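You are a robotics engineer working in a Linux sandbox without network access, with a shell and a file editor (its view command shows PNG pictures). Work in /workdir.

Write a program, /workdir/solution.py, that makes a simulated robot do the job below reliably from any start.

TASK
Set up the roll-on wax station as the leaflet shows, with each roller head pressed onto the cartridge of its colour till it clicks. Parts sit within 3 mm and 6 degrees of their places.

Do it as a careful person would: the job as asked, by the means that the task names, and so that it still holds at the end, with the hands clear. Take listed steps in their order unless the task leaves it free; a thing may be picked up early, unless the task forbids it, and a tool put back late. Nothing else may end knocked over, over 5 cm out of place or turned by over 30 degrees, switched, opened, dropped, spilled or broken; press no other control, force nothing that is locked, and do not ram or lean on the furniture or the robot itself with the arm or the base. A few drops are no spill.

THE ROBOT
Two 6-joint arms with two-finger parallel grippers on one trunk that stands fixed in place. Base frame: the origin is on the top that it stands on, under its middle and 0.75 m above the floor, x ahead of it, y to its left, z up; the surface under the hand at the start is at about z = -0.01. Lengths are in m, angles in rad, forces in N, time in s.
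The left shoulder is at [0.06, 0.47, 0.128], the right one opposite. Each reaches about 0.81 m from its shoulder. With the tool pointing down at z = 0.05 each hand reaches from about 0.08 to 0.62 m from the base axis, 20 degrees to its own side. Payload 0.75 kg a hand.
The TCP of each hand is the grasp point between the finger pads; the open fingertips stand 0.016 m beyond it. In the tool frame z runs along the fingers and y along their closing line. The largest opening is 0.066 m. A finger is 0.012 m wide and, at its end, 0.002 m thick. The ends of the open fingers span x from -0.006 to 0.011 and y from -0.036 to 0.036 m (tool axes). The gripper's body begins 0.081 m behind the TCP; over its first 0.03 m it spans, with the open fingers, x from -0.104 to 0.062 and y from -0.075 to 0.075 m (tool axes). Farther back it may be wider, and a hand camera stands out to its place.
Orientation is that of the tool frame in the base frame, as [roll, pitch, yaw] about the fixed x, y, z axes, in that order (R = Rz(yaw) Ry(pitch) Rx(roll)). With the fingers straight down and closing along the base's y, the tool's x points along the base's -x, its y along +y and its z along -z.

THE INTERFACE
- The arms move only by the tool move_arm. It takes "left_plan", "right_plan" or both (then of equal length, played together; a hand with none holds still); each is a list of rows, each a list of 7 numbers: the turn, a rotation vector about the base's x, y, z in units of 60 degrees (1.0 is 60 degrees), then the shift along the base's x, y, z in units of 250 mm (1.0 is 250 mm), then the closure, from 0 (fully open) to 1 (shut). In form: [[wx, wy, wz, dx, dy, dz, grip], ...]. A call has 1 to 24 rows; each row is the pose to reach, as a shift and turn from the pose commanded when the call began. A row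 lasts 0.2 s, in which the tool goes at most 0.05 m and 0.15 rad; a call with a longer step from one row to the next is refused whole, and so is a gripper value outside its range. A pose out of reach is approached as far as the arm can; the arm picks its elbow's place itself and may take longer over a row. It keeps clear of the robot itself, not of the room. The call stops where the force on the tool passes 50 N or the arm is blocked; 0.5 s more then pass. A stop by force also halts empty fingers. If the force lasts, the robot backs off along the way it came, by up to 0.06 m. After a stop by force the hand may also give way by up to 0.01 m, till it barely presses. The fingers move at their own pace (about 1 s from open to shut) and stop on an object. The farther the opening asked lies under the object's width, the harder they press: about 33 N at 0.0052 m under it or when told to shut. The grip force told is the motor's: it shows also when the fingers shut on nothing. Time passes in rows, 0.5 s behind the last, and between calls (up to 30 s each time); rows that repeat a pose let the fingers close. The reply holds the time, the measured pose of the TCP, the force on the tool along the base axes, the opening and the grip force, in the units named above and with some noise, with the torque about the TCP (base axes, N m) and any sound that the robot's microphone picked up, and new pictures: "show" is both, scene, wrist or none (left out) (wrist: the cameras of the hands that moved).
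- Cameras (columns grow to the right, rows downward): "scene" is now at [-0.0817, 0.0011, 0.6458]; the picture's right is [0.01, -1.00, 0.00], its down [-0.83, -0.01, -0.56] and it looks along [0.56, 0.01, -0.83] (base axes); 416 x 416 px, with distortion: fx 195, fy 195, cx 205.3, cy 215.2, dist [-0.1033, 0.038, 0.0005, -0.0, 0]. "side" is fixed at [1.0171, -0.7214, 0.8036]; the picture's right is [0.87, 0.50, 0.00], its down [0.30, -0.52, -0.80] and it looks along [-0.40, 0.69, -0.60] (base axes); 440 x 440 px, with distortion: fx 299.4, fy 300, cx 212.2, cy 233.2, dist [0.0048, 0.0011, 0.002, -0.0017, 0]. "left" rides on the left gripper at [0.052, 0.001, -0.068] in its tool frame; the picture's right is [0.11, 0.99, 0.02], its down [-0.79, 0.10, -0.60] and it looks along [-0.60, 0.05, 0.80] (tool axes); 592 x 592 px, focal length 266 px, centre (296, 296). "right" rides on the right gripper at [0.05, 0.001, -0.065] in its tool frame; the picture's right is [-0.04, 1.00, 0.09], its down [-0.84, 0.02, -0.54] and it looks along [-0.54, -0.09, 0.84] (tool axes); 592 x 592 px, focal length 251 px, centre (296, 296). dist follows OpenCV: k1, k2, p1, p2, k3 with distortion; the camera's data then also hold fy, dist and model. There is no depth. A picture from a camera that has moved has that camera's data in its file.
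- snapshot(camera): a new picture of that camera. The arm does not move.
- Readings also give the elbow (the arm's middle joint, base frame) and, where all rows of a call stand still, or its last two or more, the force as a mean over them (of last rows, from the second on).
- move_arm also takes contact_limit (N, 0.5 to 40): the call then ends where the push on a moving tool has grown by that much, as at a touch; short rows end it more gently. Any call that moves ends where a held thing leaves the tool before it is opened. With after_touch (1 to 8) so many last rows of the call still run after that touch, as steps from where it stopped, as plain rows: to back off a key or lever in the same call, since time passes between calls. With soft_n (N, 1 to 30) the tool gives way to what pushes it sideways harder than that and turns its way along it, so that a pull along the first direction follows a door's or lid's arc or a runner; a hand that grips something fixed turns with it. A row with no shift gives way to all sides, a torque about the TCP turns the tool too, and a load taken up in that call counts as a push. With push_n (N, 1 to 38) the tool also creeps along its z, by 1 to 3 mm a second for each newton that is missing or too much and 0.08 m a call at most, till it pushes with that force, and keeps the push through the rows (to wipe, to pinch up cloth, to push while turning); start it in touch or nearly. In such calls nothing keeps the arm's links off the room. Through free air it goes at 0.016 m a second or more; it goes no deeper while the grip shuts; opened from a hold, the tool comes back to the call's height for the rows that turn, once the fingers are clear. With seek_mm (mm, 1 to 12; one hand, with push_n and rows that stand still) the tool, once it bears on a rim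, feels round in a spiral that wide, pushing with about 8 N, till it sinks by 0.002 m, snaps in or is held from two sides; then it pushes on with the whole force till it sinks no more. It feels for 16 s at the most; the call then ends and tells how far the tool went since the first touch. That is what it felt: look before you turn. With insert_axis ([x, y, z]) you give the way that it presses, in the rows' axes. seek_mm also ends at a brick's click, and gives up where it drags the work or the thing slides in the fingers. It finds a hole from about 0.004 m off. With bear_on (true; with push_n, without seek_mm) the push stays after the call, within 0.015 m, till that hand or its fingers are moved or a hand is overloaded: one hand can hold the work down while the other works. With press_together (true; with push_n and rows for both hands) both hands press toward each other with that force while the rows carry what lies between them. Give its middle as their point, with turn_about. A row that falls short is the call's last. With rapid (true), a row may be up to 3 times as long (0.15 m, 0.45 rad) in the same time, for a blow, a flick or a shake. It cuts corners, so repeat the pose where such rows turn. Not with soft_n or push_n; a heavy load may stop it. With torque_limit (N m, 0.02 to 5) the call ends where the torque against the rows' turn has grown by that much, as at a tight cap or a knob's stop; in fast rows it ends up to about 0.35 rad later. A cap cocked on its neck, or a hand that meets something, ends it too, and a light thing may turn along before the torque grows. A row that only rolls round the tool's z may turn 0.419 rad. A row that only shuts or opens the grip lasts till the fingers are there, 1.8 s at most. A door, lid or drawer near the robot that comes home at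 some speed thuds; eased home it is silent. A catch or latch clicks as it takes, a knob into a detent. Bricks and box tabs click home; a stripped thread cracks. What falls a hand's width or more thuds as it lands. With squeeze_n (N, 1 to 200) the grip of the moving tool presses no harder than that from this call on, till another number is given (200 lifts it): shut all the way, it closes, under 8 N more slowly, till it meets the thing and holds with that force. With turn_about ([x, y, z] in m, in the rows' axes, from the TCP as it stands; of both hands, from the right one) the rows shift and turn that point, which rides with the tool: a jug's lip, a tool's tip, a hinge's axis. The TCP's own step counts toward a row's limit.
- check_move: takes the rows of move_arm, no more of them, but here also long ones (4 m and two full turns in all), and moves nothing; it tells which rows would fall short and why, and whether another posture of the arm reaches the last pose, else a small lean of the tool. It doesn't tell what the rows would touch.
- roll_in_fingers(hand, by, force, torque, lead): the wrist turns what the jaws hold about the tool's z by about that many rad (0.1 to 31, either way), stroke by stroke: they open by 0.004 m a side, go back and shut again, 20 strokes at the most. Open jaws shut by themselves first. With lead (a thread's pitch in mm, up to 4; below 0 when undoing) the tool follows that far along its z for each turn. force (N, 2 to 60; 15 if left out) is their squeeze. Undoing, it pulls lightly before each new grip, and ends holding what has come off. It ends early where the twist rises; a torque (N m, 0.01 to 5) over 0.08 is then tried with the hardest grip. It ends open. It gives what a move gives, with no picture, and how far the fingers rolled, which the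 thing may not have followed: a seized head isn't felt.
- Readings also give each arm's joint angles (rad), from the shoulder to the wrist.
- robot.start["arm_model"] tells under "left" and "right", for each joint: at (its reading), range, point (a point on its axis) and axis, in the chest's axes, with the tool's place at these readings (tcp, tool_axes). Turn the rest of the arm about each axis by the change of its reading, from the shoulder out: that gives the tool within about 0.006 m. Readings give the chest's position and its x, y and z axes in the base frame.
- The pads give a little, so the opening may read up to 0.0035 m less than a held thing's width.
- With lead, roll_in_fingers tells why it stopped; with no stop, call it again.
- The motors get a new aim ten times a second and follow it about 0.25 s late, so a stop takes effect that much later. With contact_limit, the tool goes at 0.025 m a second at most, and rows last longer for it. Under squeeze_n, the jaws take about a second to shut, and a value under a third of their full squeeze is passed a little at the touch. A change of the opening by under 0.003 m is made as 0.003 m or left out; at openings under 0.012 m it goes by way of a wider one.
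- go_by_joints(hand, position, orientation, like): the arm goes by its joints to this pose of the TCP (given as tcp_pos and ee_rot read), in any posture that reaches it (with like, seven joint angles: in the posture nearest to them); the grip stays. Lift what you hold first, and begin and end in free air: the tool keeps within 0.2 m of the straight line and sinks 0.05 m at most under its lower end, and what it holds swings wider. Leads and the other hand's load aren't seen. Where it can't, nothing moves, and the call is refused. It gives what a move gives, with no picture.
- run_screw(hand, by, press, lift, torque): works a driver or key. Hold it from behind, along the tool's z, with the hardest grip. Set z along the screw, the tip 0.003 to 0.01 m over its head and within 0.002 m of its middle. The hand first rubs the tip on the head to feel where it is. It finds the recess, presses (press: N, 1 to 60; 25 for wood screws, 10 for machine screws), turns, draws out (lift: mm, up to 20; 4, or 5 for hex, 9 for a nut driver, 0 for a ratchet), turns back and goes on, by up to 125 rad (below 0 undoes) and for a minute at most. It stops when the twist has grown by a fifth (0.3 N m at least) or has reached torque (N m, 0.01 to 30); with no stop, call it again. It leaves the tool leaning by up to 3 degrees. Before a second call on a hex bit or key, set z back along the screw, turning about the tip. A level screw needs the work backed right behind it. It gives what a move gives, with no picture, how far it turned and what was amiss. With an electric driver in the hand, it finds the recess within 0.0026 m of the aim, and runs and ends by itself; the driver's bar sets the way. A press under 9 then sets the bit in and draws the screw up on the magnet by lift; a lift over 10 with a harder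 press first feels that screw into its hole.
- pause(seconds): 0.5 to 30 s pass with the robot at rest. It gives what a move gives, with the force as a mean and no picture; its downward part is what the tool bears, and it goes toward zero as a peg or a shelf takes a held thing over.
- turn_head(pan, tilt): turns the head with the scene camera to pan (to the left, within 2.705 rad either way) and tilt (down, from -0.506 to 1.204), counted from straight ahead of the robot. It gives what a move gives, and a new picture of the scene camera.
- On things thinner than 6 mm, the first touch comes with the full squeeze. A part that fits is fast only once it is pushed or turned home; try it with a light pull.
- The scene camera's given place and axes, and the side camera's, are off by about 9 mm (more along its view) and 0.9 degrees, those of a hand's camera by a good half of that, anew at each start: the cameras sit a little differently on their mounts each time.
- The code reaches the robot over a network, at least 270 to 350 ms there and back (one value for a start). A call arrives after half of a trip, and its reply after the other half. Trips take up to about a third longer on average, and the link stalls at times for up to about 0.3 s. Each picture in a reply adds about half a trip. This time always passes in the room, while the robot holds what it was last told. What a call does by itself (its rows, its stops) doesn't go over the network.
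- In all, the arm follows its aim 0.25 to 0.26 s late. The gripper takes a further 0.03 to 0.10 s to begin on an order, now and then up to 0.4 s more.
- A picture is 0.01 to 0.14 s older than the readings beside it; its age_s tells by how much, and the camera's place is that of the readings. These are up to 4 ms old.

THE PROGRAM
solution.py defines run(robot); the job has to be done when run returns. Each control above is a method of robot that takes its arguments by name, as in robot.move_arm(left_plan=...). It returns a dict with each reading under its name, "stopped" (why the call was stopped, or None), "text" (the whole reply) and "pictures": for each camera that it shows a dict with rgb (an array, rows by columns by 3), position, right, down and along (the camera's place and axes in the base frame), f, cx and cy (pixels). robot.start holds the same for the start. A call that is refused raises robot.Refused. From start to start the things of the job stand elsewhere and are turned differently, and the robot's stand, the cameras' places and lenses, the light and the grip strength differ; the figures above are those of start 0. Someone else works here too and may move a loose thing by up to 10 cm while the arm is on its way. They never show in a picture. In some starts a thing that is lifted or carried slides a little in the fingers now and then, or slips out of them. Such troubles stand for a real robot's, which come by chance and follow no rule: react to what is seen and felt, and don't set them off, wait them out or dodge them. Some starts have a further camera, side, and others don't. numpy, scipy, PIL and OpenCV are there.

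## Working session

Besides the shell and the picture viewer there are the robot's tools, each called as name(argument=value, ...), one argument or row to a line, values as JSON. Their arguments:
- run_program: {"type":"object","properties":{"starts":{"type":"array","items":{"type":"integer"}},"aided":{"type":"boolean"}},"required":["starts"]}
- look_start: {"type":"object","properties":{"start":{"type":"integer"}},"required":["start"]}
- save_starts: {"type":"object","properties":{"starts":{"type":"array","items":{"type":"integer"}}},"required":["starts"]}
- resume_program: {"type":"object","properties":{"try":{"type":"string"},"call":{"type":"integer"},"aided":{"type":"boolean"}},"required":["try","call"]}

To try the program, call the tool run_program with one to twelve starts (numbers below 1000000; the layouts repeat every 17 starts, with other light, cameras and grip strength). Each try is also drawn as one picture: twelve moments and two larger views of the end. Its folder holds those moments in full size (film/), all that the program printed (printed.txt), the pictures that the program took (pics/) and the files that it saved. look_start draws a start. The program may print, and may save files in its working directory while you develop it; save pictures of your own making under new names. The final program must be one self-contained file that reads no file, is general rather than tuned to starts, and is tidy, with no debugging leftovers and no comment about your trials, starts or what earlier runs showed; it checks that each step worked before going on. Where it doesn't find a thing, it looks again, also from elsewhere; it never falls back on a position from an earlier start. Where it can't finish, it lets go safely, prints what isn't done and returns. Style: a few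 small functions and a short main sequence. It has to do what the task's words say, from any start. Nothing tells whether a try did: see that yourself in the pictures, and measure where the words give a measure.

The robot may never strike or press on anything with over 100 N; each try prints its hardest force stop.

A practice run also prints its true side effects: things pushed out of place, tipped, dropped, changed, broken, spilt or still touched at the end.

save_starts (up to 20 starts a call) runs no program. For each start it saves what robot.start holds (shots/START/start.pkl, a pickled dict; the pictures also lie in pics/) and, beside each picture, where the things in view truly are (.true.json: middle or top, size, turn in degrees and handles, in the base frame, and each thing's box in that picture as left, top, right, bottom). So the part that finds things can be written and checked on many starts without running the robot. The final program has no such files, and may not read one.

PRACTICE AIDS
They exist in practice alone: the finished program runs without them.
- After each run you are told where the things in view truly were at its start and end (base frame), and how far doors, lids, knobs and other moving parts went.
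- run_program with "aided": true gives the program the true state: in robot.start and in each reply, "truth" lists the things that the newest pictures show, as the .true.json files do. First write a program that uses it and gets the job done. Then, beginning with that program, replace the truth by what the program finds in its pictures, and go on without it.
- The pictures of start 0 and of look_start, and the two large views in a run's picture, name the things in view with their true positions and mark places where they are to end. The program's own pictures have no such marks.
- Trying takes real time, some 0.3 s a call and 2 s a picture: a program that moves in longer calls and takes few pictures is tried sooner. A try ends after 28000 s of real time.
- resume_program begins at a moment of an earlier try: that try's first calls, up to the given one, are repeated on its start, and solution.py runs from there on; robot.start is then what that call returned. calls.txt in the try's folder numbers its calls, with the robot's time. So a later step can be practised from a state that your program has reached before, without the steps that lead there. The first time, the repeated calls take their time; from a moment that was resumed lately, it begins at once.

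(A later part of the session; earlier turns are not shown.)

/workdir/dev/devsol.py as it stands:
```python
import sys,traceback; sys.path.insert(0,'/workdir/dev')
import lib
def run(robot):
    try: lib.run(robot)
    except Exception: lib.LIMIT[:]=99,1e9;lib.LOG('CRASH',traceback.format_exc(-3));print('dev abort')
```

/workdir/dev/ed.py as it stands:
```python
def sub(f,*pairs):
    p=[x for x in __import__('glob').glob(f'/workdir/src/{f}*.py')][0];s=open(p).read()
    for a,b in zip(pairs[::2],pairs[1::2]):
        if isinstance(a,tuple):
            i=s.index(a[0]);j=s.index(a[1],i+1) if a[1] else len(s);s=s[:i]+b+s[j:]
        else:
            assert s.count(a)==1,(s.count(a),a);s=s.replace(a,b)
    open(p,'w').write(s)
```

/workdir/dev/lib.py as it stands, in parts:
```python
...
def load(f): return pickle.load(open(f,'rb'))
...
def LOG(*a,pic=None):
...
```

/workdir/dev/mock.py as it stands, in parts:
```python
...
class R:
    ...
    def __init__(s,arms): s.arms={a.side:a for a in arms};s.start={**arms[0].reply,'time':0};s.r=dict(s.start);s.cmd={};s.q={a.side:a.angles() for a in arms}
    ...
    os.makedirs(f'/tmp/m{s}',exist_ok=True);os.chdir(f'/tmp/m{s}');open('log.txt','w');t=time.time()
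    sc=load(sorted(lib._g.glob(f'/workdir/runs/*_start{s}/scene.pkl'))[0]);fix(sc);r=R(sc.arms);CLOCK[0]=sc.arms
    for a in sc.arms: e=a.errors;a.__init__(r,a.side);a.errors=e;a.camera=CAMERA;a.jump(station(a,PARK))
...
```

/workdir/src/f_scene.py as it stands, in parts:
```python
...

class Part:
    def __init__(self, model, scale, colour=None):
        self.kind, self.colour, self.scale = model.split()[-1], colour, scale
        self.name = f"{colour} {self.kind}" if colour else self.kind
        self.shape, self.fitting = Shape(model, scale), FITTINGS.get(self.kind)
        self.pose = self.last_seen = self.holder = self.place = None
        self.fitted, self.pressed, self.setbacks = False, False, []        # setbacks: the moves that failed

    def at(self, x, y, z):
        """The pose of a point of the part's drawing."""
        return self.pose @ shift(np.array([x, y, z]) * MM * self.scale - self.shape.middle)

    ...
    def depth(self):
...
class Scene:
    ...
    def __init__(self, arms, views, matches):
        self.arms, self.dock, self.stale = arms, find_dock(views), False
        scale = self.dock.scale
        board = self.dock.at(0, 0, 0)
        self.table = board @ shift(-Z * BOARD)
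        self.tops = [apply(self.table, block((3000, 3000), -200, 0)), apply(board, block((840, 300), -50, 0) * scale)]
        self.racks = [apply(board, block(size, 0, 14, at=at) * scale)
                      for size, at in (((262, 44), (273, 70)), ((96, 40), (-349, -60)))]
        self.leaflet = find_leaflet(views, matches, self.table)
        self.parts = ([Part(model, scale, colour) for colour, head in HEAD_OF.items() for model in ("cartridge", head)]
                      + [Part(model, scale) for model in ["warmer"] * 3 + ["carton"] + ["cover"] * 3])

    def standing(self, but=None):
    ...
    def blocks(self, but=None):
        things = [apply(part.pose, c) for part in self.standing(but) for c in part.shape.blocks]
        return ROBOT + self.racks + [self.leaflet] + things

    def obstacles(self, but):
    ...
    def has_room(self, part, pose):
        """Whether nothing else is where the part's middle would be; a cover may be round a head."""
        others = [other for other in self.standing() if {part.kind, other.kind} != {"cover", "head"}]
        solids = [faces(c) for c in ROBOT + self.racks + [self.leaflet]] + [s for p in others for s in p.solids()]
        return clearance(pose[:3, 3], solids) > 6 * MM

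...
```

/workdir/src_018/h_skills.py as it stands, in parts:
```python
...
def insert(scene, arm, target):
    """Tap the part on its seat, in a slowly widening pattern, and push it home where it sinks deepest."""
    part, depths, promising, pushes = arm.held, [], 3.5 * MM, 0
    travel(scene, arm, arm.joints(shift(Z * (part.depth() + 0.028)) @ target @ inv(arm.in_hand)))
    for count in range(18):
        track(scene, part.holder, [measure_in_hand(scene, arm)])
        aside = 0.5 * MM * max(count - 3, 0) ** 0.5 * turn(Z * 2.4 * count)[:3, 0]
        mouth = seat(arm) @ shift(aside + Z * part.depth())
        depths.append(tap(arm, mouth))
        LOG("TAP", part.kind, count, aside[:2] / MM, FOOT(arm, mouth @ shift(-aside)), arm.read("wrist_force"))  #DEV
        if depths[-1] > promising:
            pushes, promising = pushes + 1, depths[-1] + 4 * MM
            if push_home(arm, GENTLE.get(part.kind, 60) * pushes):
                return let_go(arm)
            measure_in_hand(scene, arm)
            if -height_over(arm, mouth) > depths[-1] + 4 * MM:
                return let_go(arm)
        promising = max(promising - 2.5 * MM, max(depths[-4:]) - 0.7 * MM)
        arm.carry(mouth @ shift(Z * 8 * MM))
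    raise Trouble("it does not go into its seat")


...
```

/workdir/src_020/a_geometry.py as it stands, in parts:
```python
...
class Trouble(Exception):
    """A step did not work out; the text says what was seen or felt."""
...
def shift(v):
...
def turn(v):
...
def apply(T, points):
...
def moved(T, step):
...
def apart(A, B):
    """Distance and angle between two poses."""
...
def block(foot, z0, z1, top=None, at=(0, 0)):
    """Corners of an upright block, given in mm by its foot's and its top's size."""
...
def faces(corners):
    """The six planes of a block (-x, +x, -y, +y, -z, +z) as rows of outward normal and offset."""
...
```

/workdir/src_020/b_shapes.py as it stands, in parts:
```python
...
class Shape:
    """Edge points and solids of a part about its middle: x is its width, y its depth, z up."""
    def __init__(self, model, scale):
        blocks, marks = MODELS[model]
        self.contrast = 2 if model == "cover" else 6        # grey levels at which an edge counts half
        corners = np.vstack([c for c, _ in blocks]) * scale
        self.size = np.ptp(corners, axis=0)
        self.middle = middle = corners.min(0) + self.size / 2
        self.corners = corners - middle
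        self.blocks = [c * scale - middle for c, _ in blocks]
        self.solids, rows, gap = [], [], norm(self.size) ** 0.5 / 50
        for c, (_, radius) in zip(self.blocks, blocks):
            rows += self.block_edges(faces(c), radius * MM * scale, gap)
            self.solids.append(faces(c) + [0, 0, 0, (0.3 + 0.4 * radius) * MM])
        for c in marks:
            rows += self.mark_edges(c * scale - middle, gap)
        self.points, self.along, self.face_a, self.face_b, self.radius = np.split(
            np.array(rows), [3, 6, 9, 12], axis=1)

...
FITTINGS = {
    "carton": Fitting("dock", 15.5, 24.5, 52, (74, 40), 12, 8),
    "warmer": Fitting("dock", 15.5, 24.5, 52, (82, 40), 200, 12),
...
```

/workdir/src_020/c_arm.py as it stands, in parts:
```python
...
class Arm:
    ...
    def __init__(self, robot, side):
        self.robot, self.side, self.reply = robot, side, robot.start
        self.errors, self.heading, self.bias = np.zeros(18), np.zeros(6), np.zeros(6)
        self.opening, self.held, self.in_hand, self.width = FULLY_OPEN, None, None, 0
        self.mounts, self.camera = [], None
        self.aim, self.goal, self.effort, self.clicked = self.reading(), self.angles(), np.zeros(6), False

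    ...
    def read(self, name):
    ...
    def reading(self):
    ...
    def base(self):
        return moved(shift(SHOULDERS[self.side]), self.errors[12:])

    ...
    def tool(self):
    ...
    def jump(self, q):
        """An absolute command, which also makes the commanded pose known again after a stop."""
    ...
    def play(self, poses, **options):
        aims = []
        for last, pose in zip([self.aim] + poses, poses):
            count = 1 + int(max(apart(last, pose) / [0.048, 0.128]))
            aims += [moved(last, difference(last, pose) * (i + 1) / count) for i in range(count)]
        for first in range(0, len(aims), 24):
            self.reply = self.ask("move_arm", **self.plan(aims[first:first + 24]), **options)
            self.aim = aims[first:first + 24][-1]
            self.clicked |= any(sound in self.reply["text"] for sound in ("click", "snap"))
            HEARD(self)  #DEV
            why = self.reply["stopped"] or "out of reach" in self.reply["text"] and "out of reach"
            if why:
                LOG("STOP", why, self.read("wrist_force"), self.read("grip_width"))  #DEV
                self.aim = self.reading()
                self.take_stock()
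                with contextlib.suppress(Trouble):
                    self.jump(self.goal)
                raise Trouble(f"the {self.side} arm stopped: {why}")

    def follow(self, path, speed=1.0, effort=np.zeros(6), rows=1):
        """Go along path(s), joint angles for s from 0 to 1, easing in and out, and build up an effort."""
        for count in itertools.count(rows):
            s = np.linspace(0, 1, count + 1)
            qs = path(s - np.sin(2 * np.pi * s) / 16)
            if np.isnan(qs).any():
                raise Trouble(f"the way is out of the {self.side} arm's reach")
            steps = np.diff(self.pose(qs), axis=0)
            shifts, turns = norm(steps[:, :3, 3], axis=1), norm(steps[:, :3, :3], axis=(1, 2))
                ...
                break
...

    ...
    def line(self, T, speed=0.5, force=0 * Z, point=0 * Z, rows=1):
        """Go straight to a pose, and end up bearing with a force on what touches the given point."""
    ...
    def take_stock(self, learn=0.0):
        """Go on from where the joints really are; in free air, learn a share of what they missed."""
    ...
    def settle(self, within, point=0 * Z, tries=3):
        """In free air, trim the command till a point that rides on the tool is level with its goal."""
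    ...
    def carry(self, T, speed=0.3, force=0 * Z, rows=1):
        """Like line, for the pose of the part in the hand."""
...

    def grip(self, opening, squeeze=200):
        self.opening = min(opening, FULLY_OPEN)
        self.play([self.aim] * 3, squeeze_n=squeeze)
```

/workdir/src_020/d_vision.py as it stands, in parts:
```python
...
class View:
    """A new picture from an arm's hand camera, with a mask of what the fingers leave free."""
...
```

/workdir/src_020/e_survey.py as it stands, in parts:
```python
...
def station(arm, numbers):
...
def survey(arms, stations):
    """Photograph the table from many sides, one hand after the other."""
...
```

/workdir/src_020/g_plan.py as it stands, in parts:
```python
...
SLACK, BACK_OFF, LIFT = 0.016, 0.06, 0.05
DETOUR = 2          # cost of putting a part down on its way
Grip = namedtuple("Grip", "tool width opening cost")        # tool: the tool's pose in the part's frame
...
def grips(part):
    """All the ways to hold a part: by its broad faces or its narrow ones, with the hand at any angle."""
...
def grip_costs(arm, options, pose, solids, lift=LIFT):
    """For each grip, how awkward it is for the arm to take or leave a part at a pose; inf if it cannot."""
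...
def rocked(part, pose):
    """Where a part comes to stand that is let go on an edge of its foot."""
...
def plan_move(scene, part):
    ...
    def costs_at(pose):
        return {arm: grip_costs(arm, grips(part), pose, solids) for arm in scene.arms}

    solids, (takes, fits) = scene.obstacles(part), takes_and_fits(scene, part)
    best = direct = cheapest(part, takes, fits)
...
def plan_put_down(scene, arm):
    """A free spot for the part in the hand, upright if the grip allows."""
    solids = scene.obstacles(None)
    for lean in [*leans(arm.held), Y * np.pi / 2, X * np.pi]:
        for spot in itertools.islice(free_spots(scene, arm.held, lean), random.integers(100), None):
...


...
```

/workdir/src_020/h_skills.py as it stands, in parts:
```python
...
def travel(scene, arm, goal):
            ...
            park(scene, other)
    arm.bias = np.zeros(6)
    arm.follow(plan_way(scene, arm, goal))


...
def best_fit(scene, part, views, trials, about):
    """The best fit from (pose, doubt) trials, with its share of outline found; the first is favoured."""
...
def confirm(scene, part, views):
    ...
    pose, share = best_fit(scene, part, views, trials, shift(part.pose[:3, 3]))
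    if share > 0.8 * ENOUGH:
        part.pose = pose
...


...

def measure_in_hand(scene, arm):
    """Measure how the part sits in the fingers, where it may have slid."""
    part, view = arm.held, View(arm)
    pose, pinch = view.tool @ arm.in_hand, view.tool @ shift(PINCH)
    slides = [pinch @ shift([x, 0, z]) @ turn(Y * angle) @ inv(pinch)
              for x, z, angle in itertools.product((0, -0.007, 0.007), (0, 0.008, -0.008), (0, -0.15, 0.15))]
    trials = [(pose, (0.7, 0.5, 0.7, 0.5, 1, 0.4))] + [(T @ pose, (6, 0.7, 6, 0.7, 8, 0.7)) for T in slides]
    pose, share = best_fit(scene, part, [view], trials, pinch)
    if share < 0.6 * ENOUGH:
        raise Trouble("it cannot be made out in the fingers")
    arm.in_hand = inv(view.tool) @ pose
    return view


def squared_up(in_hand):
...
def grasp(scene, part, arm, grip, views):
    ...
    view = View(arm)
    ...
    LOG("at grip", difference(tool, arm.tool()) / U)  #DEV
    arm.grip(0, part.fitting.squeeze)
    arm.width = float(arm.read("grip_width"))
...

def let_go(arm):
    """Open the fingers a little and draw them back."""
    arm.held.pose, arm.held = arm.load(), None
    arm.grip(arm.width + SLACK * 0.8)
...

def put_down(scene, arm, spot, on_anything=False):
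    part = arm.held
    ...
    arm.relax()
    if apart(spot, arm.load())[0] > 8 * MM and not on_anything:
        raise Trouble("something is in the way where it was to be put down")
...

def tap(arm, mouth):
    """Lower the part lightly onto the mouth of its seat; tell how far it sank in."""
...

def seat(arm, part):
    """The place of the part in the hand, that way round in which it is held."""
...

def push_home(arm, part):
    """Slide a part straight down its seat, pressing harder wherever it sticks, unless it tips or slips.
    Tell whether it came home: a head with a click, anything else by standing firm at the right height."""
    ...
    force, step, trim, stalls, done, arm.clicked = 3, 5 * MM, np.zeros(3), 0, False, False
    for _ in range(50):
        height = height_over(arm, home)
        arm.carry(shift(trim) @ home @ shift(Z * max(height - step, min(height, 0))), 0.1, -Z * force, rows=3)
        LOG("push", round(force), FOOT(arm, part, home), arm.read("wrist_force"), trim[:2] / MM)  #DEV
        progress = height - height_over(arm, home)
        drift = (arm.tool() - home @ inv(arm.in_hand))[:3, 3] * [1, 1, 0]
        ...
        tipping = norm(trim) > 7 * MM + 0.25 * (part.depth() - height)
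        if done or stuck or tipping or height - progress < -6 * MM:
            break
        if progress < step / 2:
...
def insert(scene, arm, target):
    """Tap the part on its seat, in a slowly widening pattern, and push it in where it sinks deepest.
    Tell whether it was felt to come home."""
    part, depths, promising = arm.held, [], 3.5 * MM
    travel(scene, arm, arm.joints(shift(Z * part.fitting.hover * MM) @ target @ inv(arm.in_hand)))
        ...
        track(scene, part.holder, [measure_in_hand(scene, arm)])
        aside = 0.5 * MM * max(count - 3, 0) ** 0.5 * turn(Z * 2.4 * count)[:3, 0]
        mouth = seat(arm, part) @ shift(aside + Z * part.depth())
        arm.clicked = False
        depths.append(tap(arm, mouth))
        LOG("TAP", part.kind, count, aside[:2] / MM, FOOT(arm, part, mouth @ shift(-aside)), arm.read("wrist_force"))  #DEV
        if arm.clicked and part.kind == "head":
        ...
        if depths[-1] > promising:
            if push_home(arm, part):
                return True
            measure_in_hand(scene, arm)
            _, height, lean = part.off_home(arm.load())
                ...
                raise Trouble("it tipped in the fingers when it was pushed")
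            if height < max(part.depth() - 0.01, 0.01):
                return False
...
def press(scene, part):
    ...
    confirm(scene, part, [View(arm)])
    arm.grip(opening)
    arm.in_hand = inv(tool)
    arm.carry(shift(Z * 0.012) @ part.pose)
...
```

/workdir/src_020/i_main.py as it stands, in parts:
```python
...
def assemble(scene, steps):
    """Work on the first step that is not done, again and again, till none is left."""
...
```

View /workdir/v/h43.png

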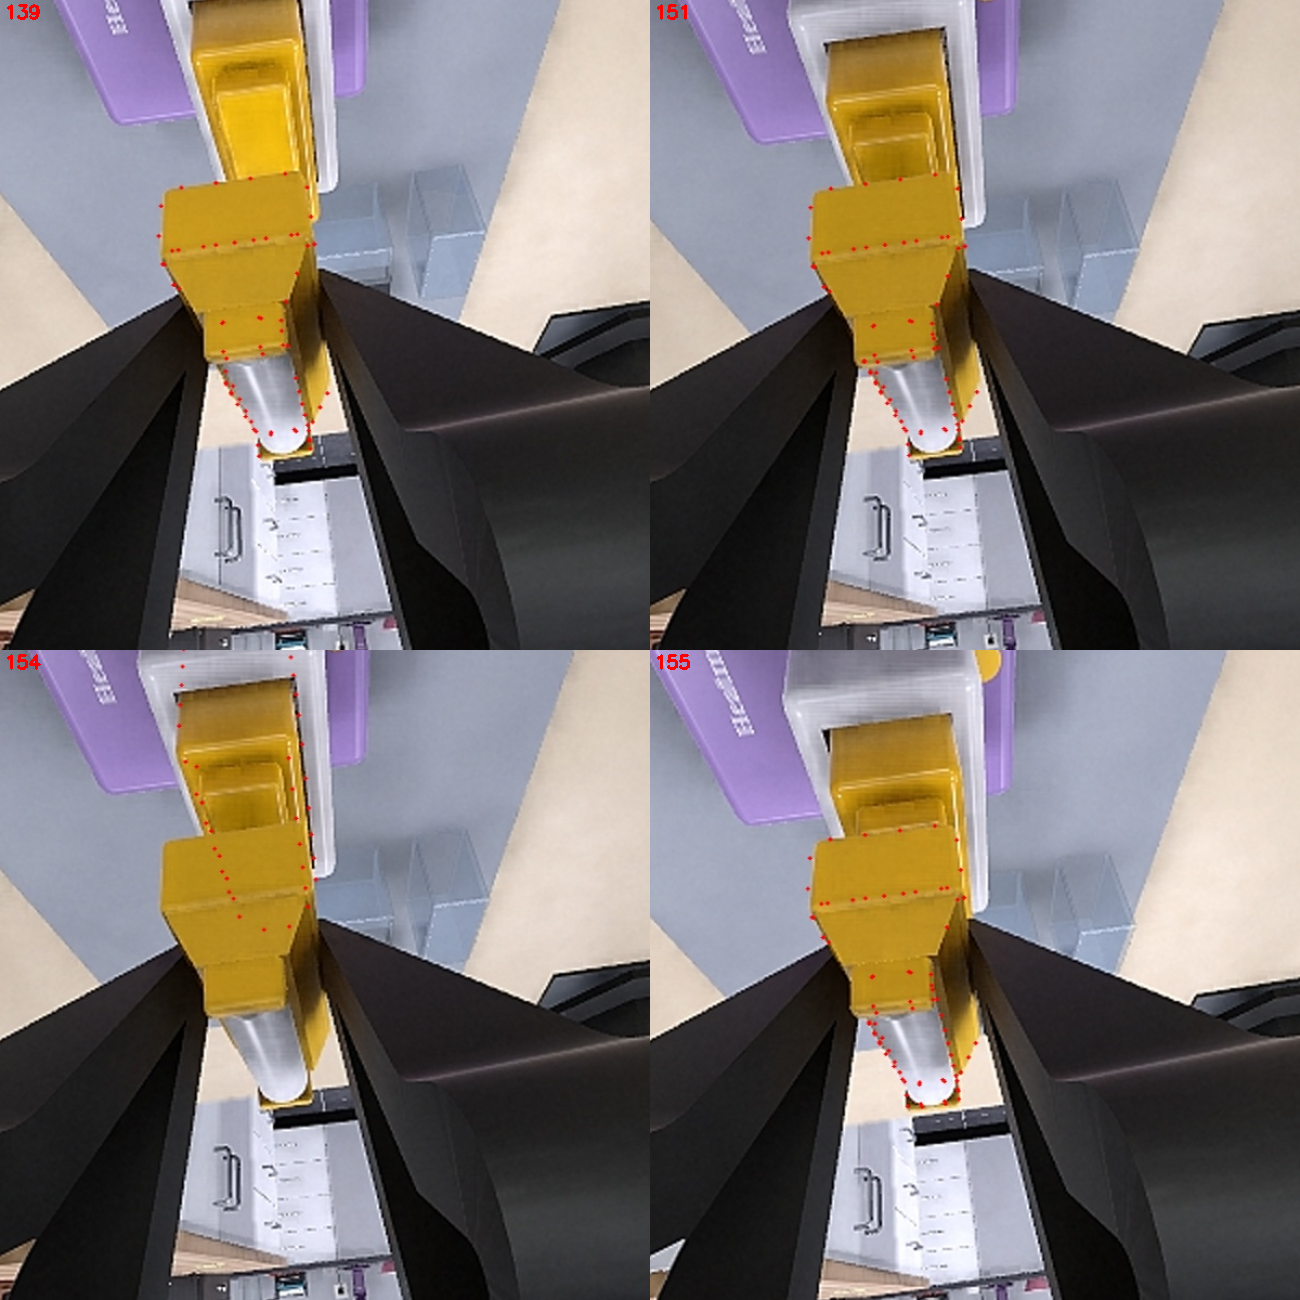

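```bash
cd /workdir/dev && export OMP_NUM_THREADS=1; python3 - <<'E'
from ed import sub
sub('b_','radius * MM * scale, gap)','radius * MM * np.max(scale), gap)','(74, 40), 12, 8)','(74, 40), 3, 4)')
sub('c_','''        self.mounts, self.camera = [], None
''','''        self.mounts, self.camera, self.droop = [], None, 0
''','''        return moved(shift(SHOULDERS[self.side]), self.errors[12:])''','''        return moved(shift(SHOULDERS[self.side] - Z * self.droop), self.errors[12:])''',
('            why = self.reply["stopped"] or','\n    def follow'),'''            if self.reply["stopped"] or "out of reach" in self.reply["text"]:
                return self.fell_short(self.reply["stopped"])

    def fell_short(self, stopped):
        """Go on from where a move has ended; it counts as failed unless it was only just out of reach."""
        LOG("STOP", stopped, self.read("wrist_force"), self.read("grip_width"), self.tool()[:3, 3])  #DEV
        failed = stopped or any(apart(self.pose(self.goal), self.tool()) > [0.01, 0.1])
        self.aim = self.reading()
        self.take_stock()
        with contextlib.suppress(Trouble):
            self.jump(self.goal)
        if failed:
            raise Trouble(f"the {self.side} arm {stopped or 'could not reach its goal'}")
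''','''    def grip(self, opening, squeeze=200):
        self.opening = min(opening, FULLY_OPEN)
        self.play([self.aim] * 3, squeeze_n=squeeze)''','''    def grip(self, opening, **options):
        self.opening = min(opening, FULLY_OPEN)
        self.play([self.aim] * 3, **options)''')
sub('f_','''

class Part:''','''
BEYOND_TABLE = [block((600, 1200), -200, 180, at=(x, 450)) for x in (-915, 915)] + [
    block((2400, 600), -200, 180, at=(0, 690))]


class Part:''','''    def at(self, x, y, z):''','''    def allow_for_dent(self, thickness):
        """The carton stays as thin as it has been pressed."""
        full = np.ptp(MODELS["carton"][0][0][0][:, 1]) * self.scale
        if 0.6 * full < thickness < self.shape.size[1] - 0.4 * MM:
            self.shape = Shape("carton", self.scale * np.array([1, thickness / full, 1]))
            grips.cache_clear()
            LOG("DENT", thickness / MM, full / MM)  #DEV

    def at(self, x, y, z):''',
'''        self.parts = ([Part(''','''        self.fixtures = ROBOT + self.racks + [self.leaflet] + [apply(self.table, c) for c in BEYOND_TABLE]
        self.parts = ([Part(''',
'''        things = [apply(part.pose, c) for part in self.standing(but) for c in part.shape.blocks]
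        return ROBOT + self.racks + [self.leaflet] + things
''','''        return self.fixtures + [apply(part.pose, c) for part in self.standing(but) for c in part.shape.blocks]
''','[faces(c) for c in ROBOT + self.racks + [self.leaflet]] + [s for p in others','[faces(c) for c in self.fixtures] + [s for p in others')
sub('g_','''DETOUR = 2 ''','''SHOULDER_ZONES = np.float32([faces(block((310, 310), 0, 160, at=(60, y))) for y in (-470, 470)])
DETOUR = 2 ''','''grip_costs(arm, grips(part), pose, solids) for arm in scene.arms}

''','''grip_costs(arm, grips(part), pose, np.vstack([solids, SHOULDER_ZONES])) for arm in scene.arms}

''','''    """A free spot for the part in the hand, upright if the grip allows."""
    solids = scene.obstacles(None)''','''    """A free spot for the part in the hand, upright if the grip allows."""
    solids = np.vstack([scene.obstacles(None), SHOULDER_ZONES])''','''    solids = scene.obstacles(None)
    apt = in_range''','''    solids = np.vstack([scene.obstacles(None), SHOULDER_ZONES])
    apt = in_range''')
sub('h_','''    arm.bias = np.zeros(6)
''','''    arm.bias, arm.droop = np.zeros(6), 0
''','if share > 0.8 * ENOUGH:','if share > 0.9 * ENOUGH:',
('    part, view = arm.held, View(arm)\n','    if share < 0.6 * ENOUGH'),'''    part, view = arm.held, View(arm)
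    if part.kind == "carton":
        part.allow_for_dent(arm.read("grip_width") + 0.2 * MM)
    expected, pinch = view.tool @ arm.in_hand, view.tool @ shift(PINCH)
    for angles in ((0, -9, 9), range(-45, 46, 9)):
        slides = [pinch @ shift([x, 0, z]) @ turn(Y * angle * DEG) @ inv(pinch) @ expected
                  for x, z, angle in itertools.product((0, -0.007, 0.007), (0, 0.008, -0.008), angles)]
        trials = [(expected, (0.7, 0.5, 0.7, 0.5, 1, 0.4))] + [(T, (6, 0.7, 6, 0.7, 8, 0.7)) for T in slides]
        pose, share = best_fit(scene, part, [view], trials, pinch)
        if share > ENOUGH:
            break
''','arm.grip(0, part.fitting.squeeze)','arm.grip(0, squeeze_n=part.fitting.squeeze)',
('def let_go(arm):','def put_down'),'''def let_go(arm, pose):
    """Open the fingers a little and draw them back, leaving the part at this pose."""
    arm.held.pose, arm.held = pose, None
    arm.grip(arm.width + SLACK * 0.8)
    arm.line(arm.tool() @ shift(-Z * BACK_OFF), 0.3)
    arm.opening = FULLY_OPEN


def height_over(scene, arm, pose):
    """How high the part is over a pose. The carton is held so lightly that it has to be looked at."""
    if arm.held and arm.held.kind == "carton":
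        measure_in_hand(scene, arm)
    return (inv(pose) @ arm.load())[2, 3]


''','''        measure_in_hand(scene, arm)
        arm.carry(shift(Z * height) @ spot, 0.15)''','''        if not come_what_may:
            measure_in_hand(scene, arm)
        arm.carry(shift(Z * height) @ spot, 0.15)''','spot, on_anything=False','spot, come_what_may=False','and not on_anything','and not come_what_may',
'''    let_go(arm)
    part.pose = rocked(part, spot)
''','''    let_go(arm, rocked(part, spot))
''',('def tap(arm, mouth):','def seat'),'''def tap(scene, arm, mouth):
    """Lower the part lightly onto the mouth of its seat; tell how far it sank in.
    A head that meets its cartridge early shows by how much the arm hangs lower than it reads."""
    arm.carry(mouth @ shift(Z * 3 * MM), 0.2)
    arm.settle(0.6 * MM, apply(arm.in_hand, -arm.held.shape.middle))
    arm.carry(mouth @ shift(-Z * 6 * MM), 0.06)
    if arm.held.kind == "head":
        arm.droop = min(arm.droop + max(height_over(scene, arm, mouth), 0), 4 * MM)
    return -height_over(scene, arm, mouth)


''','def push_home(arm, part):','def push_home(scene, arm, part):','''    for _ in range(50):
        height = height_over(arm, home)
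        arm.carry(''','''    height = (inv(home) @ arm.load())[2, 3]
    for _ in range(50):
        arm.carry(''','progress = height - height_over(arm, home)','progress = height - height_over(scene, arm, home)',
'''        if done or stuck or tipping or height - progress < -6 * MM:
''','''        height -= progress
        if done or stuck or tipping or height < -6 * MM:
''','part, depths, promising = arm.held, [], 3.5 * MM','part, depths, promising, pushes = arm.held, [], 3.5 * MM, 0',
'tap(arm, mouth))','tap(scene, arm, mouth))','''            if push_home(arm, part):
                return True
''','''            if push_home(scene, arm, part):
                return True
            pushes += 1
''','max(part.depth() - 0.01, 0.01)','max(part.depth() - 0.01, pushes * 2.5 * MM)','aside = 0.5 * MM *','aside = 0.6 * MM *',
'    push_home(arm, part)\n    arm.line','    push_home(scene, arm, part)\n    arm.line','    arm.grip(opening)\n','    arm.grip(opening, squeeze_n=200)\n',
'    let_go(arm)\n    part.fitted','    let_go(arm, arm.load())\n    part.fitted','''mouth @ shift(-aside)), arm.read("wrist_force"))''','''mouth @ shift(-aside)), arm.read("wrist_force"), "droop", round(arm.droop / MM, 1), arm.read("grip_width"), arm.read("grasp_force"))''')
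E
cat >> lib.py <<'E'
def upgrade(sc):
    for p in sc.parts+[sc.dock]: p.fitting=FITTINGS.get(p.kind);p.__dict__.setdefault('pressed',False)
    for a in sc.arms:
        a.droop=0
        if getattr(a,'camera',None) is None: a.camera=np.array([.051,0,-.067])
    sc.fixtures = ROBOT + sc.racks + [sc.leaflet] + [apply(sc.table, c) for c in BEYOND_TABLE]
def cached(robot):
    s=int(os.getcwd().split('start')[1].split('_')[0]);sc,steps=load(min(_g.glob(sorted(_g.glob(f'/workdir/runs/*_start{s}/survey.pkl'))[-1][:-10]+'st/*'),key=lambda f:float(f.split('/')[-1][:-4])));CLOCK[0]=sc.arms;upgrade(sc)
    for a in sc.arms: k=a.errors,a.mounts,a.camera;a.__init__(robot,a.side);a.errors,a.mounts,a.camera=k;a.jump(station(a,PARK))
    return sc,steps
def resumed(robot,run):
    s=int(os.getcwd().split('start')[1].split('_')[0]);sc,steps=load(min(_g.glob(f'/workdir/runs/{run}_start{s}/st/*'),key=lambda f:abs(float(f.split('/')[-1][:-4])-robot.start['time'])));CLOCK[0]=sc.arms;upgrade(sc)
    for a in sc.arms: a.robot=robot;a.reply=robot.start
    return sc,steps
E
sed -i 's/;fix(sc);r=R/;fix(sc);upgrade(sc);r=R/' mock.py; python3 mock.py 13 40 45 | tail -30
cat > ../solution.py <<'E'
import sys,traceback; sys.path.insert(0,'/workdir/dev')
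import lib
def run(robot):
    try:
        lib.LIMIT[0]=2;sc,steps=lib.cached(robot);lib.assemble(sc,steps[:1])
    except Exception: lib.LIMIT[:]=99,1e9;lib.LOG('CRASH',traceback.format_exc(-3));print('dev abort')
E
```

```text
13 ok cpu 67 sim 974 moves 15 
   yellow head right relay [0.13 0.06] lean 109 cost 25.4 width 0.050 tilt [3.2 0.87] 
   yellow head left relay [0.39 0.35] lean 19 cost 16.1 width 0.050 tilt [42.9 47.1]
40 ok cpu 59 sim 884 moves 15 
   yellow head right relay [0.15 0.03] lean 109 cost 25.6 width 0.049 tilt [0.63 1.2] 
   yellow head left relay [0.37 0.29] lean 19 cost 16.9 width 0.049 tilt [43.2 46.8]
45 ok cpu 169 sim 1046 moves 19 
   warmer left relay [0.46 0.29] lean 90 cost 21.4 width 0.063 tilt [5.7 6.0] 
   warmer left relay [0.43 0.31] lean 0 cost 11.4 width 0.063 tilt [42.0 48.0] 
   pink cartridge right relay [ 0.14 -0.22] lean 90 cost 29.3 width 0.049 tilt [46.1 5.8] 
   pink cartridge right relay [ 0.14 -0.16] lean 0 cost 14.5 width 0.049 tilt [35.8 53.6] 
   pink head right relay [0.14 0.1 ] lean 109 cost 25.8 width 0.049 tilt [11.3 10.7] 
   pink head left relay [0.27 0.11] lean 19 cost 16.4 width 0.049 tilt [31.3 59.4]
```

```bash
cd /workdir/dev && export OMP_NUM_THREADS=1; sed -i 's/block((310, 310), 0, 160/block((290, 290), 0, 120/' ../src/g_plan.py; python3 mock.py 13 & python3 mock.py 40; wait
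```

```text
40 ok cpu 71 sim 951 moves 15 
   yellow head right relay [0.15 0.03] lean 109 cost 25.6 width 0.049 tilt [0.63 1.2] 
   yellow head left relay [0.37 0.29] lean 19 cost 16.9 width 0.049 tilt [43.2 46.8]
13 ok cpu 71 sim 942 moves 15 
   yellow head right relay [0.13 0.06] lean 109 cost 25.4 width 0.050 tilt [3.2 0.87] 
   yellow head left relay [0.39 0.35] lean 19 cost 16.1 width 0.050 tilt [42.9 47.1]
```

run_program(
  starts=[36,39,41,43,40],
)

```text
start 36: the program ran to its end; ended at 71 s after 37 calls; force stops 0; side effects: none; picture: runs/026_start36/film.png
truly, at the start (base frame, m): wax strip carton middle [0.259, 0.255, 0.05], turned 94.0 degrees; roll-on warmer middle [0.319, 0.373, 0.042], turned -162.0 degrees; honey wax cartridge middle [0.396, -0.481, 0.047], turned -168.0 degrees; roller cover middle [0.288, 0.159, 0.03], turned 94.0 degrees; roll-on warmer middle [0.417, 0.381, 0.042], turned -33.0 degrees; rose wax cartridge middle [0.437, -0.18, 0.055], turned -29.0 degrees; roller cover middle [0.224, 0.155, 0.03], turned -86.0 degrees; roll-on warmer middle [0.439, 0.102, 0.05], turned -91.0 degrees; aloe wax cartridge middle [0.523, -0.366, 0.047], turned 110.0 degrees; roller cover middle [0.136, 0.0, 0.022], turned -19.0 degrees; wide roller head middle [0.313, -0.325, 0.019], turned 86.0 degrees; medium roller head middle [0.237, -0.495, 0.007], turned 158.0 degrees; narrow roller head middle [0.299, -0.239, 0.019], turned 87.0 degrees; wax warmer dock middle [0.335, -0.06, 0.022], turned -86.0 degrees; wax kit board middle [0.335, -0.06, 0.006], turned -86.0 degrees; wax station leaflet middle [0.605, -0.09, 0.129], turned -88.0 degrees
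truly, at the end (base frame, m): wax strip carton middle [0.368, -0.059, 0.065], turned 94.0 degrees; roll-on warmer middle [0.319, 0.373, 0.042], turned -162.0 degrees; honey wax cartridge middle [0.396, -0.481, 0.047], turned -168.0 degrees; roller cover middle [0.288, 0.159, 0.03], turned 94.0 degrees; roll-on warmer middle [0.417, 0.381, 0.042], turned -33.0 degrees; rose wax cartridge middle [0.437, -0.18, 0.055], turned -29.0 degrees; roller cover middle [0.224, 0.155, 0.03], turned -86.0 degrees; roll-on warmer middle [0.439, 0.102, 0.05], turned -91.0 degrees; aloe wax cartridge middle [0.523, -0.366, 0.047], turned 110.0 degrees; roller cover middle [0.136, 0.0, 0.022], turned -19.0 degrees; wide roller head middle [0.313, -0.325, 0.019], turned 86.0 degrees; medium roller head middle [0.237, -0.495, 0.007], turned 158.0 degrees; narrow roller head middle [0.299, -0.239, 0.019], turned 87.0 degrees; wax warmer dock middle [0.335, -0.06, 0.022], turned -86.0 degrees; wax kit board middle [0.335, -0.06, 0.006], turned -86.0 degrees; wax station leaflet middle [0.605, -0.09, 0.129], turned -88.0 degrees

start 39: the program ran to its end; ended at 109 s after 58 calls; force stops 0; side effects: none; picture: runs/026_start39/film.png
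truly, at the start (base frame, m): wax strip carton middle [0.29, 0.247, 0.046], turned -92.0 degrees; roll-on warmer middle [0.327, 0.356, 0.038], turned -144.0 degrees; honey wax cartridge middle [0.446, -0.168, 0.05], turned -165.0 degrees; roller cover middle [0.316, 0.105, 0.025], turned -122.0 degrees; roll-on warmer middle [0.479, 0.191, 0.046], turned -63.0 degrees; rose wax cartridge middle [0.314, -0.425, 0.05], turned -168.0 degrees; roller cover middle [0.243, 0.148, 0.025], turned -92.0 degrees; roll-on warmer middle [0.441, -0.019, 0.046], turned 144.0 degrees; aloe wax cartridge middle [0.532, -0.465, 0.002], turned -88.0 degrees; roller cover middle [0.12, -0.115, 0.017], turned 25.0 degrees; wide roller head middle [0.287, -0.354, 0.014], turned 89.0 degrees; medium roller head middle [0.207, -0.52, 0.001], turned 86.0 degrees; narrow roller head middle [0.294, -0.272, 0.014], turned 73.0 degrees; wax warmer dock middle [0.334, -0.084, 0.017], turned -92.0 degrees; wax kit board middle [0.334, -0.084, 0.001], turned -92.0 degrees; wax station leaflet middle [0.605, -0.108, 0.123], turned -92.0 degrees
truly, at the end (base frame, m): wax strip carton middle [0.368, -0.086, 0.061], turned 88.0 degrees; roll-on warmer middle [0.327, 0.356, 0.038], turned -144.0 degrees; honey wax cartridge middle [0.446, -0.168, 0.05], turned -165.0 degrees; roller cover middle [0.316, 0.105, 0.025], turned -122.0 degrees; roll-on warmer middle [0.479, 0.191, 0.046], turned -63.0 degrees; rose wax cartridge middle [0.314, -0.425, 0.05], turned -168.0 degrees; roller cover middle [0.243, 0.149, 0.025], turned -92.0 degrees; roll-on warmer middle [0.441, -0.018, 0.046], turned 144.0 degrees; aloe wax cartridge middle [0.532, -0.465, 0.002], turned -88.0 degrees; roller cover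 middle [0.12, -0.115, 0.017], turned 25.0 degrees; wide roller head middle [0.287, -0.354, 0.014], turned 89.0 degrees; medium roller head middle [0.207, -0.52, 0.001], turned 86.0 degrees; narrow roller head middle [0.294, -0.272, 0.014], turned 73.0 degrees; wax warmer dock middle [0.334, -0.084, 0.017], turned -92.0 degrees; wax kit board middle [0.334, -0.084, 0.001], turned -92.0 degrees; wax station leaflet middle [0.605, -0.108, 0.123], turned -92.0 degrees

start 41: the program ran to its end; ended at 71 s after 39 calls; force stops 0; side effects: none; picture: runs/026_start41/film.png
truly, at the start (base frame, m): wax strip carton middle [0.324, 0.302, 0.05], turned 88.0 degrees; roll-on warmer middle [0.528, 0.253, 0.05], turned 101.0 degrees; honey wax cartridge middle [0.492, -0.431, 0.055], turned 95.0 degrees; roller cover middle [0.361, 0.189, 0.029], turned -91.0 degrees; roll-on warmer middle [0.446, 0.278, 0.05], turned 57.0 degrees; rose wax cartridge middle [0.485, -0.229, 0.055], turned -127.0 degrees; roller cover middle [0.262, 0.355, 0.029], turned -14.0 degrees; roll-on warmer middle [0.514, 0.05, 0.05], turned 87.0 degrees; aloe wax cartridge middle [0.492, -0.356, 0.055], turned -145.0 degrees; roller cover middle [0.147, 0.062, 0.021], turned -171.0 degrees; wide roller head middle [0.317, -0.306, 0.017], turned 88.0 degrees; medium roller head middle [0.322, -0.231, 0.017], turned -87.0 degrees; narrow roller head middle [0.323, -0.381, 0.017], turned -108.0 degrees; wax warmer dock middle [0.374, -0.038, 0.021], turned -92.0 degrees; wax kit board middle [0.374, -0.038, 0.004], turned -92.0 degrees; wax station leaflet middle [0.643, -0.046, 0.126], turned -92.0 degrees
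truly, at the end (base frame, m): wax strip carton middle [0.409, -0.039, 0.066], turned 88.0 degrees; roll-on warmer middle [0.528, 0.253, 0.05], turned 101.0 degrees; honey wax cartridge middle [0.492, -0.431, 0.055], turned 95.0 degrees; roller cover middle [0.361, 0.189, 0.029], turned -91.0 degrees; roll-on warmer middle [0.446, 0.278, 0.05], turned 57.0 degrees; rose wax cartridge middle [0.485, -0.229, 0.055], turned -127.0 degrees; roller cover middle [0.262, 0.355, 0.029], turned -14.0 degrees; roll-on warmer middle [0.514, 0.05, 0.05], turned 87.0 degrees; aloe wax cartridge middle [0.492, -0.356, 0.055], turned -145.0 degrees; roller cover middle [0.147, 0.062, 0.021], turned -171.0 degrees; wide roller head middle [0.317, -0.306, 0.017], turned 88.0 degrees; medium roller head middle [0.322, -0.231, 0.017], turned -87.0 degrees; narrow roller head middle [0.323, -0.381, 0.017], turned -108.0 degrees; wax warmer dock middle [0.374, -0.038, 0.021], turned -92.0 degrees; wax kit board middle [0.374, -0.038, 0.004], turned -92.0 degrees; wax station leaflet middle [0.643, -0.046, 0.126], turned -92.0 degrees

start 43: the program ran to its end; ended at 68 s after 37 calls; force stops 0; side effects: none; picture: runs/026_start43/film.png
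truly, at the start (base frame, m): wax strip carton middle [0.334, 0.295, 0.05], turned 87.0 degrees; roll-on warmer middle [0.525, 0.317, 0.05], turned -89.0 degrees; honey wax cartridge middle [0.474, -0.124, 0.055], turned -98.0 degrees; roller cover middle [0.348, 0.189, 0.03], turned -4.0 degrees; roll-on warmer middle [0.42, 0.289, 0.05], turned 169.0 degrees; rose wax cartridge middle [0.376, -0.269, 0.055], turned 168.0 degrees; roller cover middle [0.288, 0.201, 0.03], turned -93.0 degrees; roll-on warmer middle [0.505, 0.093, 0.05], turned 38.0 degrees; aloe wax cartridge middle [0.492, -0.32, 0.055], turned 38.0 degrees; roller cover middle [0.214, -0.047, 0.022], turned 85.0 degrees; wide roller head middle [0.214, -0.454, 0.007], turned 102.0 degrees; medium roller head middle [0.319, -0.199, 0.019], turned 87.0 degrees; narrow roller head middle [0.33, -0.338, 0.019], turned 94.0 degrees; wax warmer dock middle [0.374, -0.026, 0.022], turned -93.0 degrees; wax kit board middle [0.374, -0.026, 0.007], turned -93.0 degrees; wax station leaflet middle [0.646, -0.031, 0.129], turned -92.0 degrees
truly, at the end (base frame, m): wax strip carton middle [0.407, -0.027, 0.065], turned 87.0 degrees; roll-on warmer middle [0.525, 0.317, 0.05], turned -89.0 degrees; honey wax cartridge middle [0.474, -0.124, 0.055], turned -98.0 degrees; roller cover middle [0.348, 0.189, 0.03], turned -4.0 degrees; roll-on warmer middle [0.42, 0.289, 0.05], turned 169.0 degrees; rose wax cartridge middle [0.376, -0.269, 0.055], turned 168.0 degrees; roller cover middle [0.288, 0.201, 0.03], turned -93.0 degrees; roll-on warmer middle [0.505, 0.093, 0.05], turned 38.0 degrees; aloe wax cartridge middle [0.492, -0.32, 0.055], turned 38.0 degrees; roller cover middle [0.214, -0.047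, 0.022], turned 85.0 degrees; wide roller head middle [0.214, -0.454, 0.007], turned 102.0 degrees; medium roller head middle [0.319, -0.199, 0.019], turned 87.0 degrees; narrow roller head middle [0.33, -0.338, 0.019], turned 94.0 degrees; wax warmer dock middle [0.374, -0.026, 0.022], turned -93.0 degrees; wax kit board middle [0.374, -0.026, 0.007], turned -93.0 degrees; wax station leaflet middle [0.646, -0.031, 0.129], turned -92.0 degrees

start 40: the program ran to its end; ended at 73 s after 42 calls; force stops 0; side effects: none; picture: runs/026_start40/film.png
truly, at the start (base frame, m): wax strip carton middle [0.293, 0.255, 0.051], turned 89.0 degrees; roll-on warmer middle [0.382, 0.309, 0.051], turned 129.0 degrees; honey wax cartridge middle [0.34, -0.355, 0.056], turned -84.0 degrees; roller cover middle [0.32, 0.152, 0.03], turned 81.0 degrees; roll-on warmer middle [0.399, 0.252, 0.051], turned -150.0 degrees; rose wax cartridge middle [0.443, -0.073, 0.056], turned 100.0 degrees; roller cover middle [0.25, 0.158, 0.03], turned -91.0 degrees; roll-on warmer middle [0.382, 0.135, 0.051], turned -1.0 degrees; aloe wax cartridge middle [0.451, -0.322, 0.056], turned 88.0 degrees; roller cover middle [0.136, -0.101, 0.023], turned 140.0 degrees; wide roller head middle [0.264, -0.492, 0.007], turned -8.0 degrees; medium roller head middle [0.297, -0.379, 0.02], turned 86.0 degrees; narrow roller head middle [0.311, -0.239, 0.02], turned 89.0 degrees; wax warmer dock middle [0.345, -0.067, 0.023], turned -91.0 degrees; wax kit board middle [0.345, -0.067, 0.007], turned -91.0 degrees; wax station leaflet middle [0.61, -0.065, 0.129], turned -91.0 degrees
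truly, at the end (base frame, m): wax strip carton middle [0.379, -0.068, 0.066], turned 89.0 degrees; roll-on warmer middle [0.382, 0.309, 0.051], turned 129.0 degrees; honey wax cartridge middle [0.34, -0.355, 0.056], turned -84.0 degrees; roller cover middle [0.32, 0.153, 0.03], turned 81.0 degrees; roll-on warmer middle [0.399, 0.252, 0.051], turned -150.0 degrees; rose wax cartridge middle [0.443, -0.073, 0.056], turned 100.0 degrees; roller cover middle [0.25, 0.158, 0.03], turned -91.0 degrees; roll-on warmer middle [0.382, 0.135, 0.051], turned -1.0 degrees; aloe wax cartridge middle [0.451, -0.322, 0.056], turned 88.0 degrees; roller cover middle [0.136, -0.101, 0.023], turned 140.0 degrees; wide roller head middle [0.264, -0.492, 0.007], turned -8.0 degrees; medium roller head middle [0.296, -0.379, 0.02], turned 86.0 degrees; narrow roller head middle [0.311, -0.239, 0.02], turned 89.0 degrees; wax warmer dock middle [0.345, -0.067, 0.023], turned -91.0 degrees; wax kit board middle [0.345, -0.067, 0.007], turned -91.0 degrees; wax station leaflet middle [0.61, -0.065, 0.129], turned -91.0 degrees
```

```bash
cd /workdir && cp dev/devsol.py solution.py; grep -v dock runs/026_start39/log.txt | cut -c1-120; for s in 36 41 43 40; do echo $s; grep "gripped\|DENT\|TAP\|push\|IN PL" runs/026_start$s/log.txt | cut -c1-120; done; grep "relay" runs/021_start40/log.txt runs/018_start13/log.txt
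```

```text
4 ===== carton left direct cost 2.3 width 0.017 tilt [30.0 30.0]
18   fit carton [-0.28 -0.06 -0.14 0 -0.03 0.07] 0.89 0.89 [48] #0
18   fit carton [0.05 0.4 -0.34 -0.01 -0.01 -0.12] 0.91 0.91 [37 48] #1
22 at grip [0.81 -0.11 0.33 0.19 -0.08 -0.18]
25 gripped 0.0167 0.0172 5.3 [1.5 0.18 -0.67 0.07 -0.24 0.12]
27   fit carton [-1.1 0.5 1.1 -0.79 0.85 0.7] 0.71 0.80 [27] #2
42   fit carton [-0.14 0 -0.06 0.04 -0.16 0.01] 0.89 0.89 [27] #3
51   fit carton [-0.47 -0.15 -0.22 0.45 3.1 0.03] 0.80 0.83 [29] #5
51 TAP carton 0 [0 0] [-0.1 0.24 -2.6 -0.06 2.3 -0.21] [3.5 -5.3 5.5] droop 0.0 0.0167 5.0
53   fit carton [0.1 0.01 -0.1 0.14 0.02 0.01] 0.92 0.92 [17] #6
61   fit carton [-0.15 -0.2 -0.15 0.26 1.6 -0.27] 0.84 0.86 [17] #8
61 TAP carton 1 [-0 0] [-0.05 -0.4 -1.6 -0.24 1.1 0.28] [1.1 -1.4 2.9] droop 0.0 0.0166 4.5
64   fit carton [0.09 0.06 0 0.09 0.1 -0.06] 0.90 0.90 [16] #9
72   fit carton [-0.08 -0.04 -0.05 0.01 0.05 0.04] 0.90 0.90 [18] #11
72 TAP carton 2 [0 -0] [1.8 -1.1 -3.0 0.22 -0.22 -0.4] [0.6 -1.0 0.4] droop 0.0 0.0166 5.1
74 push 3 [-1.9 -0.63 13.5 0.13 0.21 -0.19] [1.2 -1.7 0.9] [0 0]
74   fit carton [-0.16 0.11 0.51 -0.55 -1.1 0.38] 0.82 0.83 [16] #12
77 push 3 [-0.62 0.18 -0.53 0.02 0.38 -0.15] [-3.0 5.6 -1.1] [0.29 -0.48]
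77   fit carton [0.07 0.08 0.06 -0.11 -0.5 0.16] 0.88 0.88 [15] #13
79 push 3 [0.04 0.44 -0.7 0.16 -0.12 -0.25] [-2.0 4.9 1.6] [0.29 -0.48]
79   fit carton [0.01 -0.05 -0.03 -0.03 -0.15 0.09] 0.89 0.89 [15] #14
82 push 4 [-0.17 0.46 -0.77 0.03 0.23 0.02] [-1.6 4.2 1.1] [0.29 -0.48]
82   fit carton [-0.04 -0.04 0 -0.03 -0.23 0.08] 0.89 0.89 [15] #15
108   fit carton [0.03 -0.34 0.19 -0.08 -0.05 0.22] 0.87 0.87 [34 45 66] #17
108 IN PLACE carton [0.07 -0.4 0.19 -0.08 -0.05 0.22] 0.87
36
22 gripped 0.0142 0.0167 2.6 [0.16 0.51 -1.5 0.03 -0.08 -0.05]
24 DENT 14.4 16.650000000000002
36 TAP carton 0 [0 0] [0.36 0.17 -6.9 0.22 -0 0.11] [1.2 -1.6 0.9] droop 0.0 0.0142 2.2
39 push 3 [3.4 0.94 4.5 0.37 -0.84 -0.15] [0.2 -1.1 0.9] [0 0]
42 push 3 [-0.08 0.13 -0.55 -0.06 -0.33 0.13] [-3.7 7.0 1.1] [0.24 -1.4]
44 push 4 [-0.29 0.2 -0.49 -0.06 -0.22 0.12] [-3.6 5.4 3.4] [0.24 -1.4]
47 push 4 [-0.31 0.09 -0.54 -0.05 -0.27 0.12] [-3.2 5.8 3.9] [0.24 -1.4]
71 IN PLACE carton [0.72 0.38 0.28 0.03 -0.03 0.22] 0.83
41
21 gripped 0.0174 0.0176 3.0 [-0.51 -0.7 -0.76 -0.12 0.01 0.05]
34 TAP carton 0 [0 0] [-0.33 0.75 -9.2 -0.09 0.16 -0.09] [-2.3 3.2 -0.6] droop 0.0 0.0174 3.4
36 push 3 [2.9 1.4 3.3 0.41 -0.78 -0.31] [0.7 1.1 0.1] [0 0]
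39 push 3 [-0.57 -0.64 0.16 -0.05 -0.05 -0.15] [-4.4 5.9 2.7] [0.34 -1.0]
41 push 4 [-0.8 -0.97 -1.3 0.13 -0.08 -0.04] [3.5 -1.1 9.0] [0.28 -0.93]
43 push 4 [-0.78 -0.08 -0.82 -0.02 -0.1 -0.13] [5.1 -6.2 2.7] [-0.01 -0.7]
45 push 4 [-0.99 -0.09 -0.33 -0.09 0.08 -0.13] [6.5 -6.4 3.0] [-0.03 -0.51]
70 IN PLACE carton [-0.24 -0.45 0.34 0.03 0.01 0.05] 0.82
43
22 gripped 0.0162 0.0167 3.1 [-1.4 -1.5 -0.92 0.06 0.17 -0.24]
37 TAP carton 0 [0 0] [-0.91 0.58 -5.9 -0.23 0.4 -0.27] [5.4 -5.9 -0.2] droop 0.0 0.0162 3.1
39 push 3 [2.5 0.92 4.7 0.38 -0.52 -0.18] [0.9 0.4 0.2] [0 0]
42 push 3 [-0.37 -0.1 -0.24 0.04 0.06 -0.1] [-4.6 5.8 2.4] [0.12 -0.87]
44 push 4 [0.08 -0.26 -0.28 -0.08 -0.19 -0.09] [-3.2 4.5 2.6] [0.12 -0.87]
47 push 4 [-0.33 -0.7 -0.32 -0.17 0.05 0.03] [-0.7 1.3 3.5] [0.12 -0.87]
67 IN PLACE carton [-0.21 -0.81 0.19 0.06 -0.01 0.23] 0.82
40
22 gripped 0.0166 0.0168 5.4 [-0.72 -0.37 -0.64 0.05 0.02 -0.12]
38 TAP carton 0 [0 0] [-0.4 0.43 -7.4 0.09 0.14 -0.07] [1.1 -1.9 0.5] droop 0.0 0.0166 5.6
41 push 3 [2.0 -0.19 5.6 -0.18 -0.43 -0.18] [1.0 -1.6 1.6] [0 0]
43 push 3 [1.4 0.11 1 0.17 -0.02 -0.04] [-2.8 2.3 4.5] [-0 -0.28]
46 push 4 [0.02 0.2 0.43 0.06 0.03 0.02] [-2.3 4.3 2.9] [-0.06 -0.66]
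48 push 4 [-0.11 0.08 -0.01 0.21 -0.19 0.13] [-3.3 3.7 2.4] [-0.06 -0.66]
50 push 4 [-0.31 0.07 -0.15 0.19 0.08 0.15] [-1.5 3.0 2.2] [-0.06 -0.66]
53 push 4 [-0.33 0.15 -0.2 0.16 0.13 0.15] [-2.9 2.9 3.3] [-0.06 -0.66]
72 IN PLACE carton [0.22 0.11 0.11 -0.01 -0.03 0.2] 0.85
runs/021_start40/log.txt:706 ===== yellow head right relay [ 0.14 -0.19] lean 19 cost 18.0 width 0.049 tilt [48.4 41.1]
runs/018_start13/log.txt:743 ===== yellow head right relay [ 0.24 -0.25] lean 19 cost 18.8 width 0.050 tilt [27.2 59.1]
```

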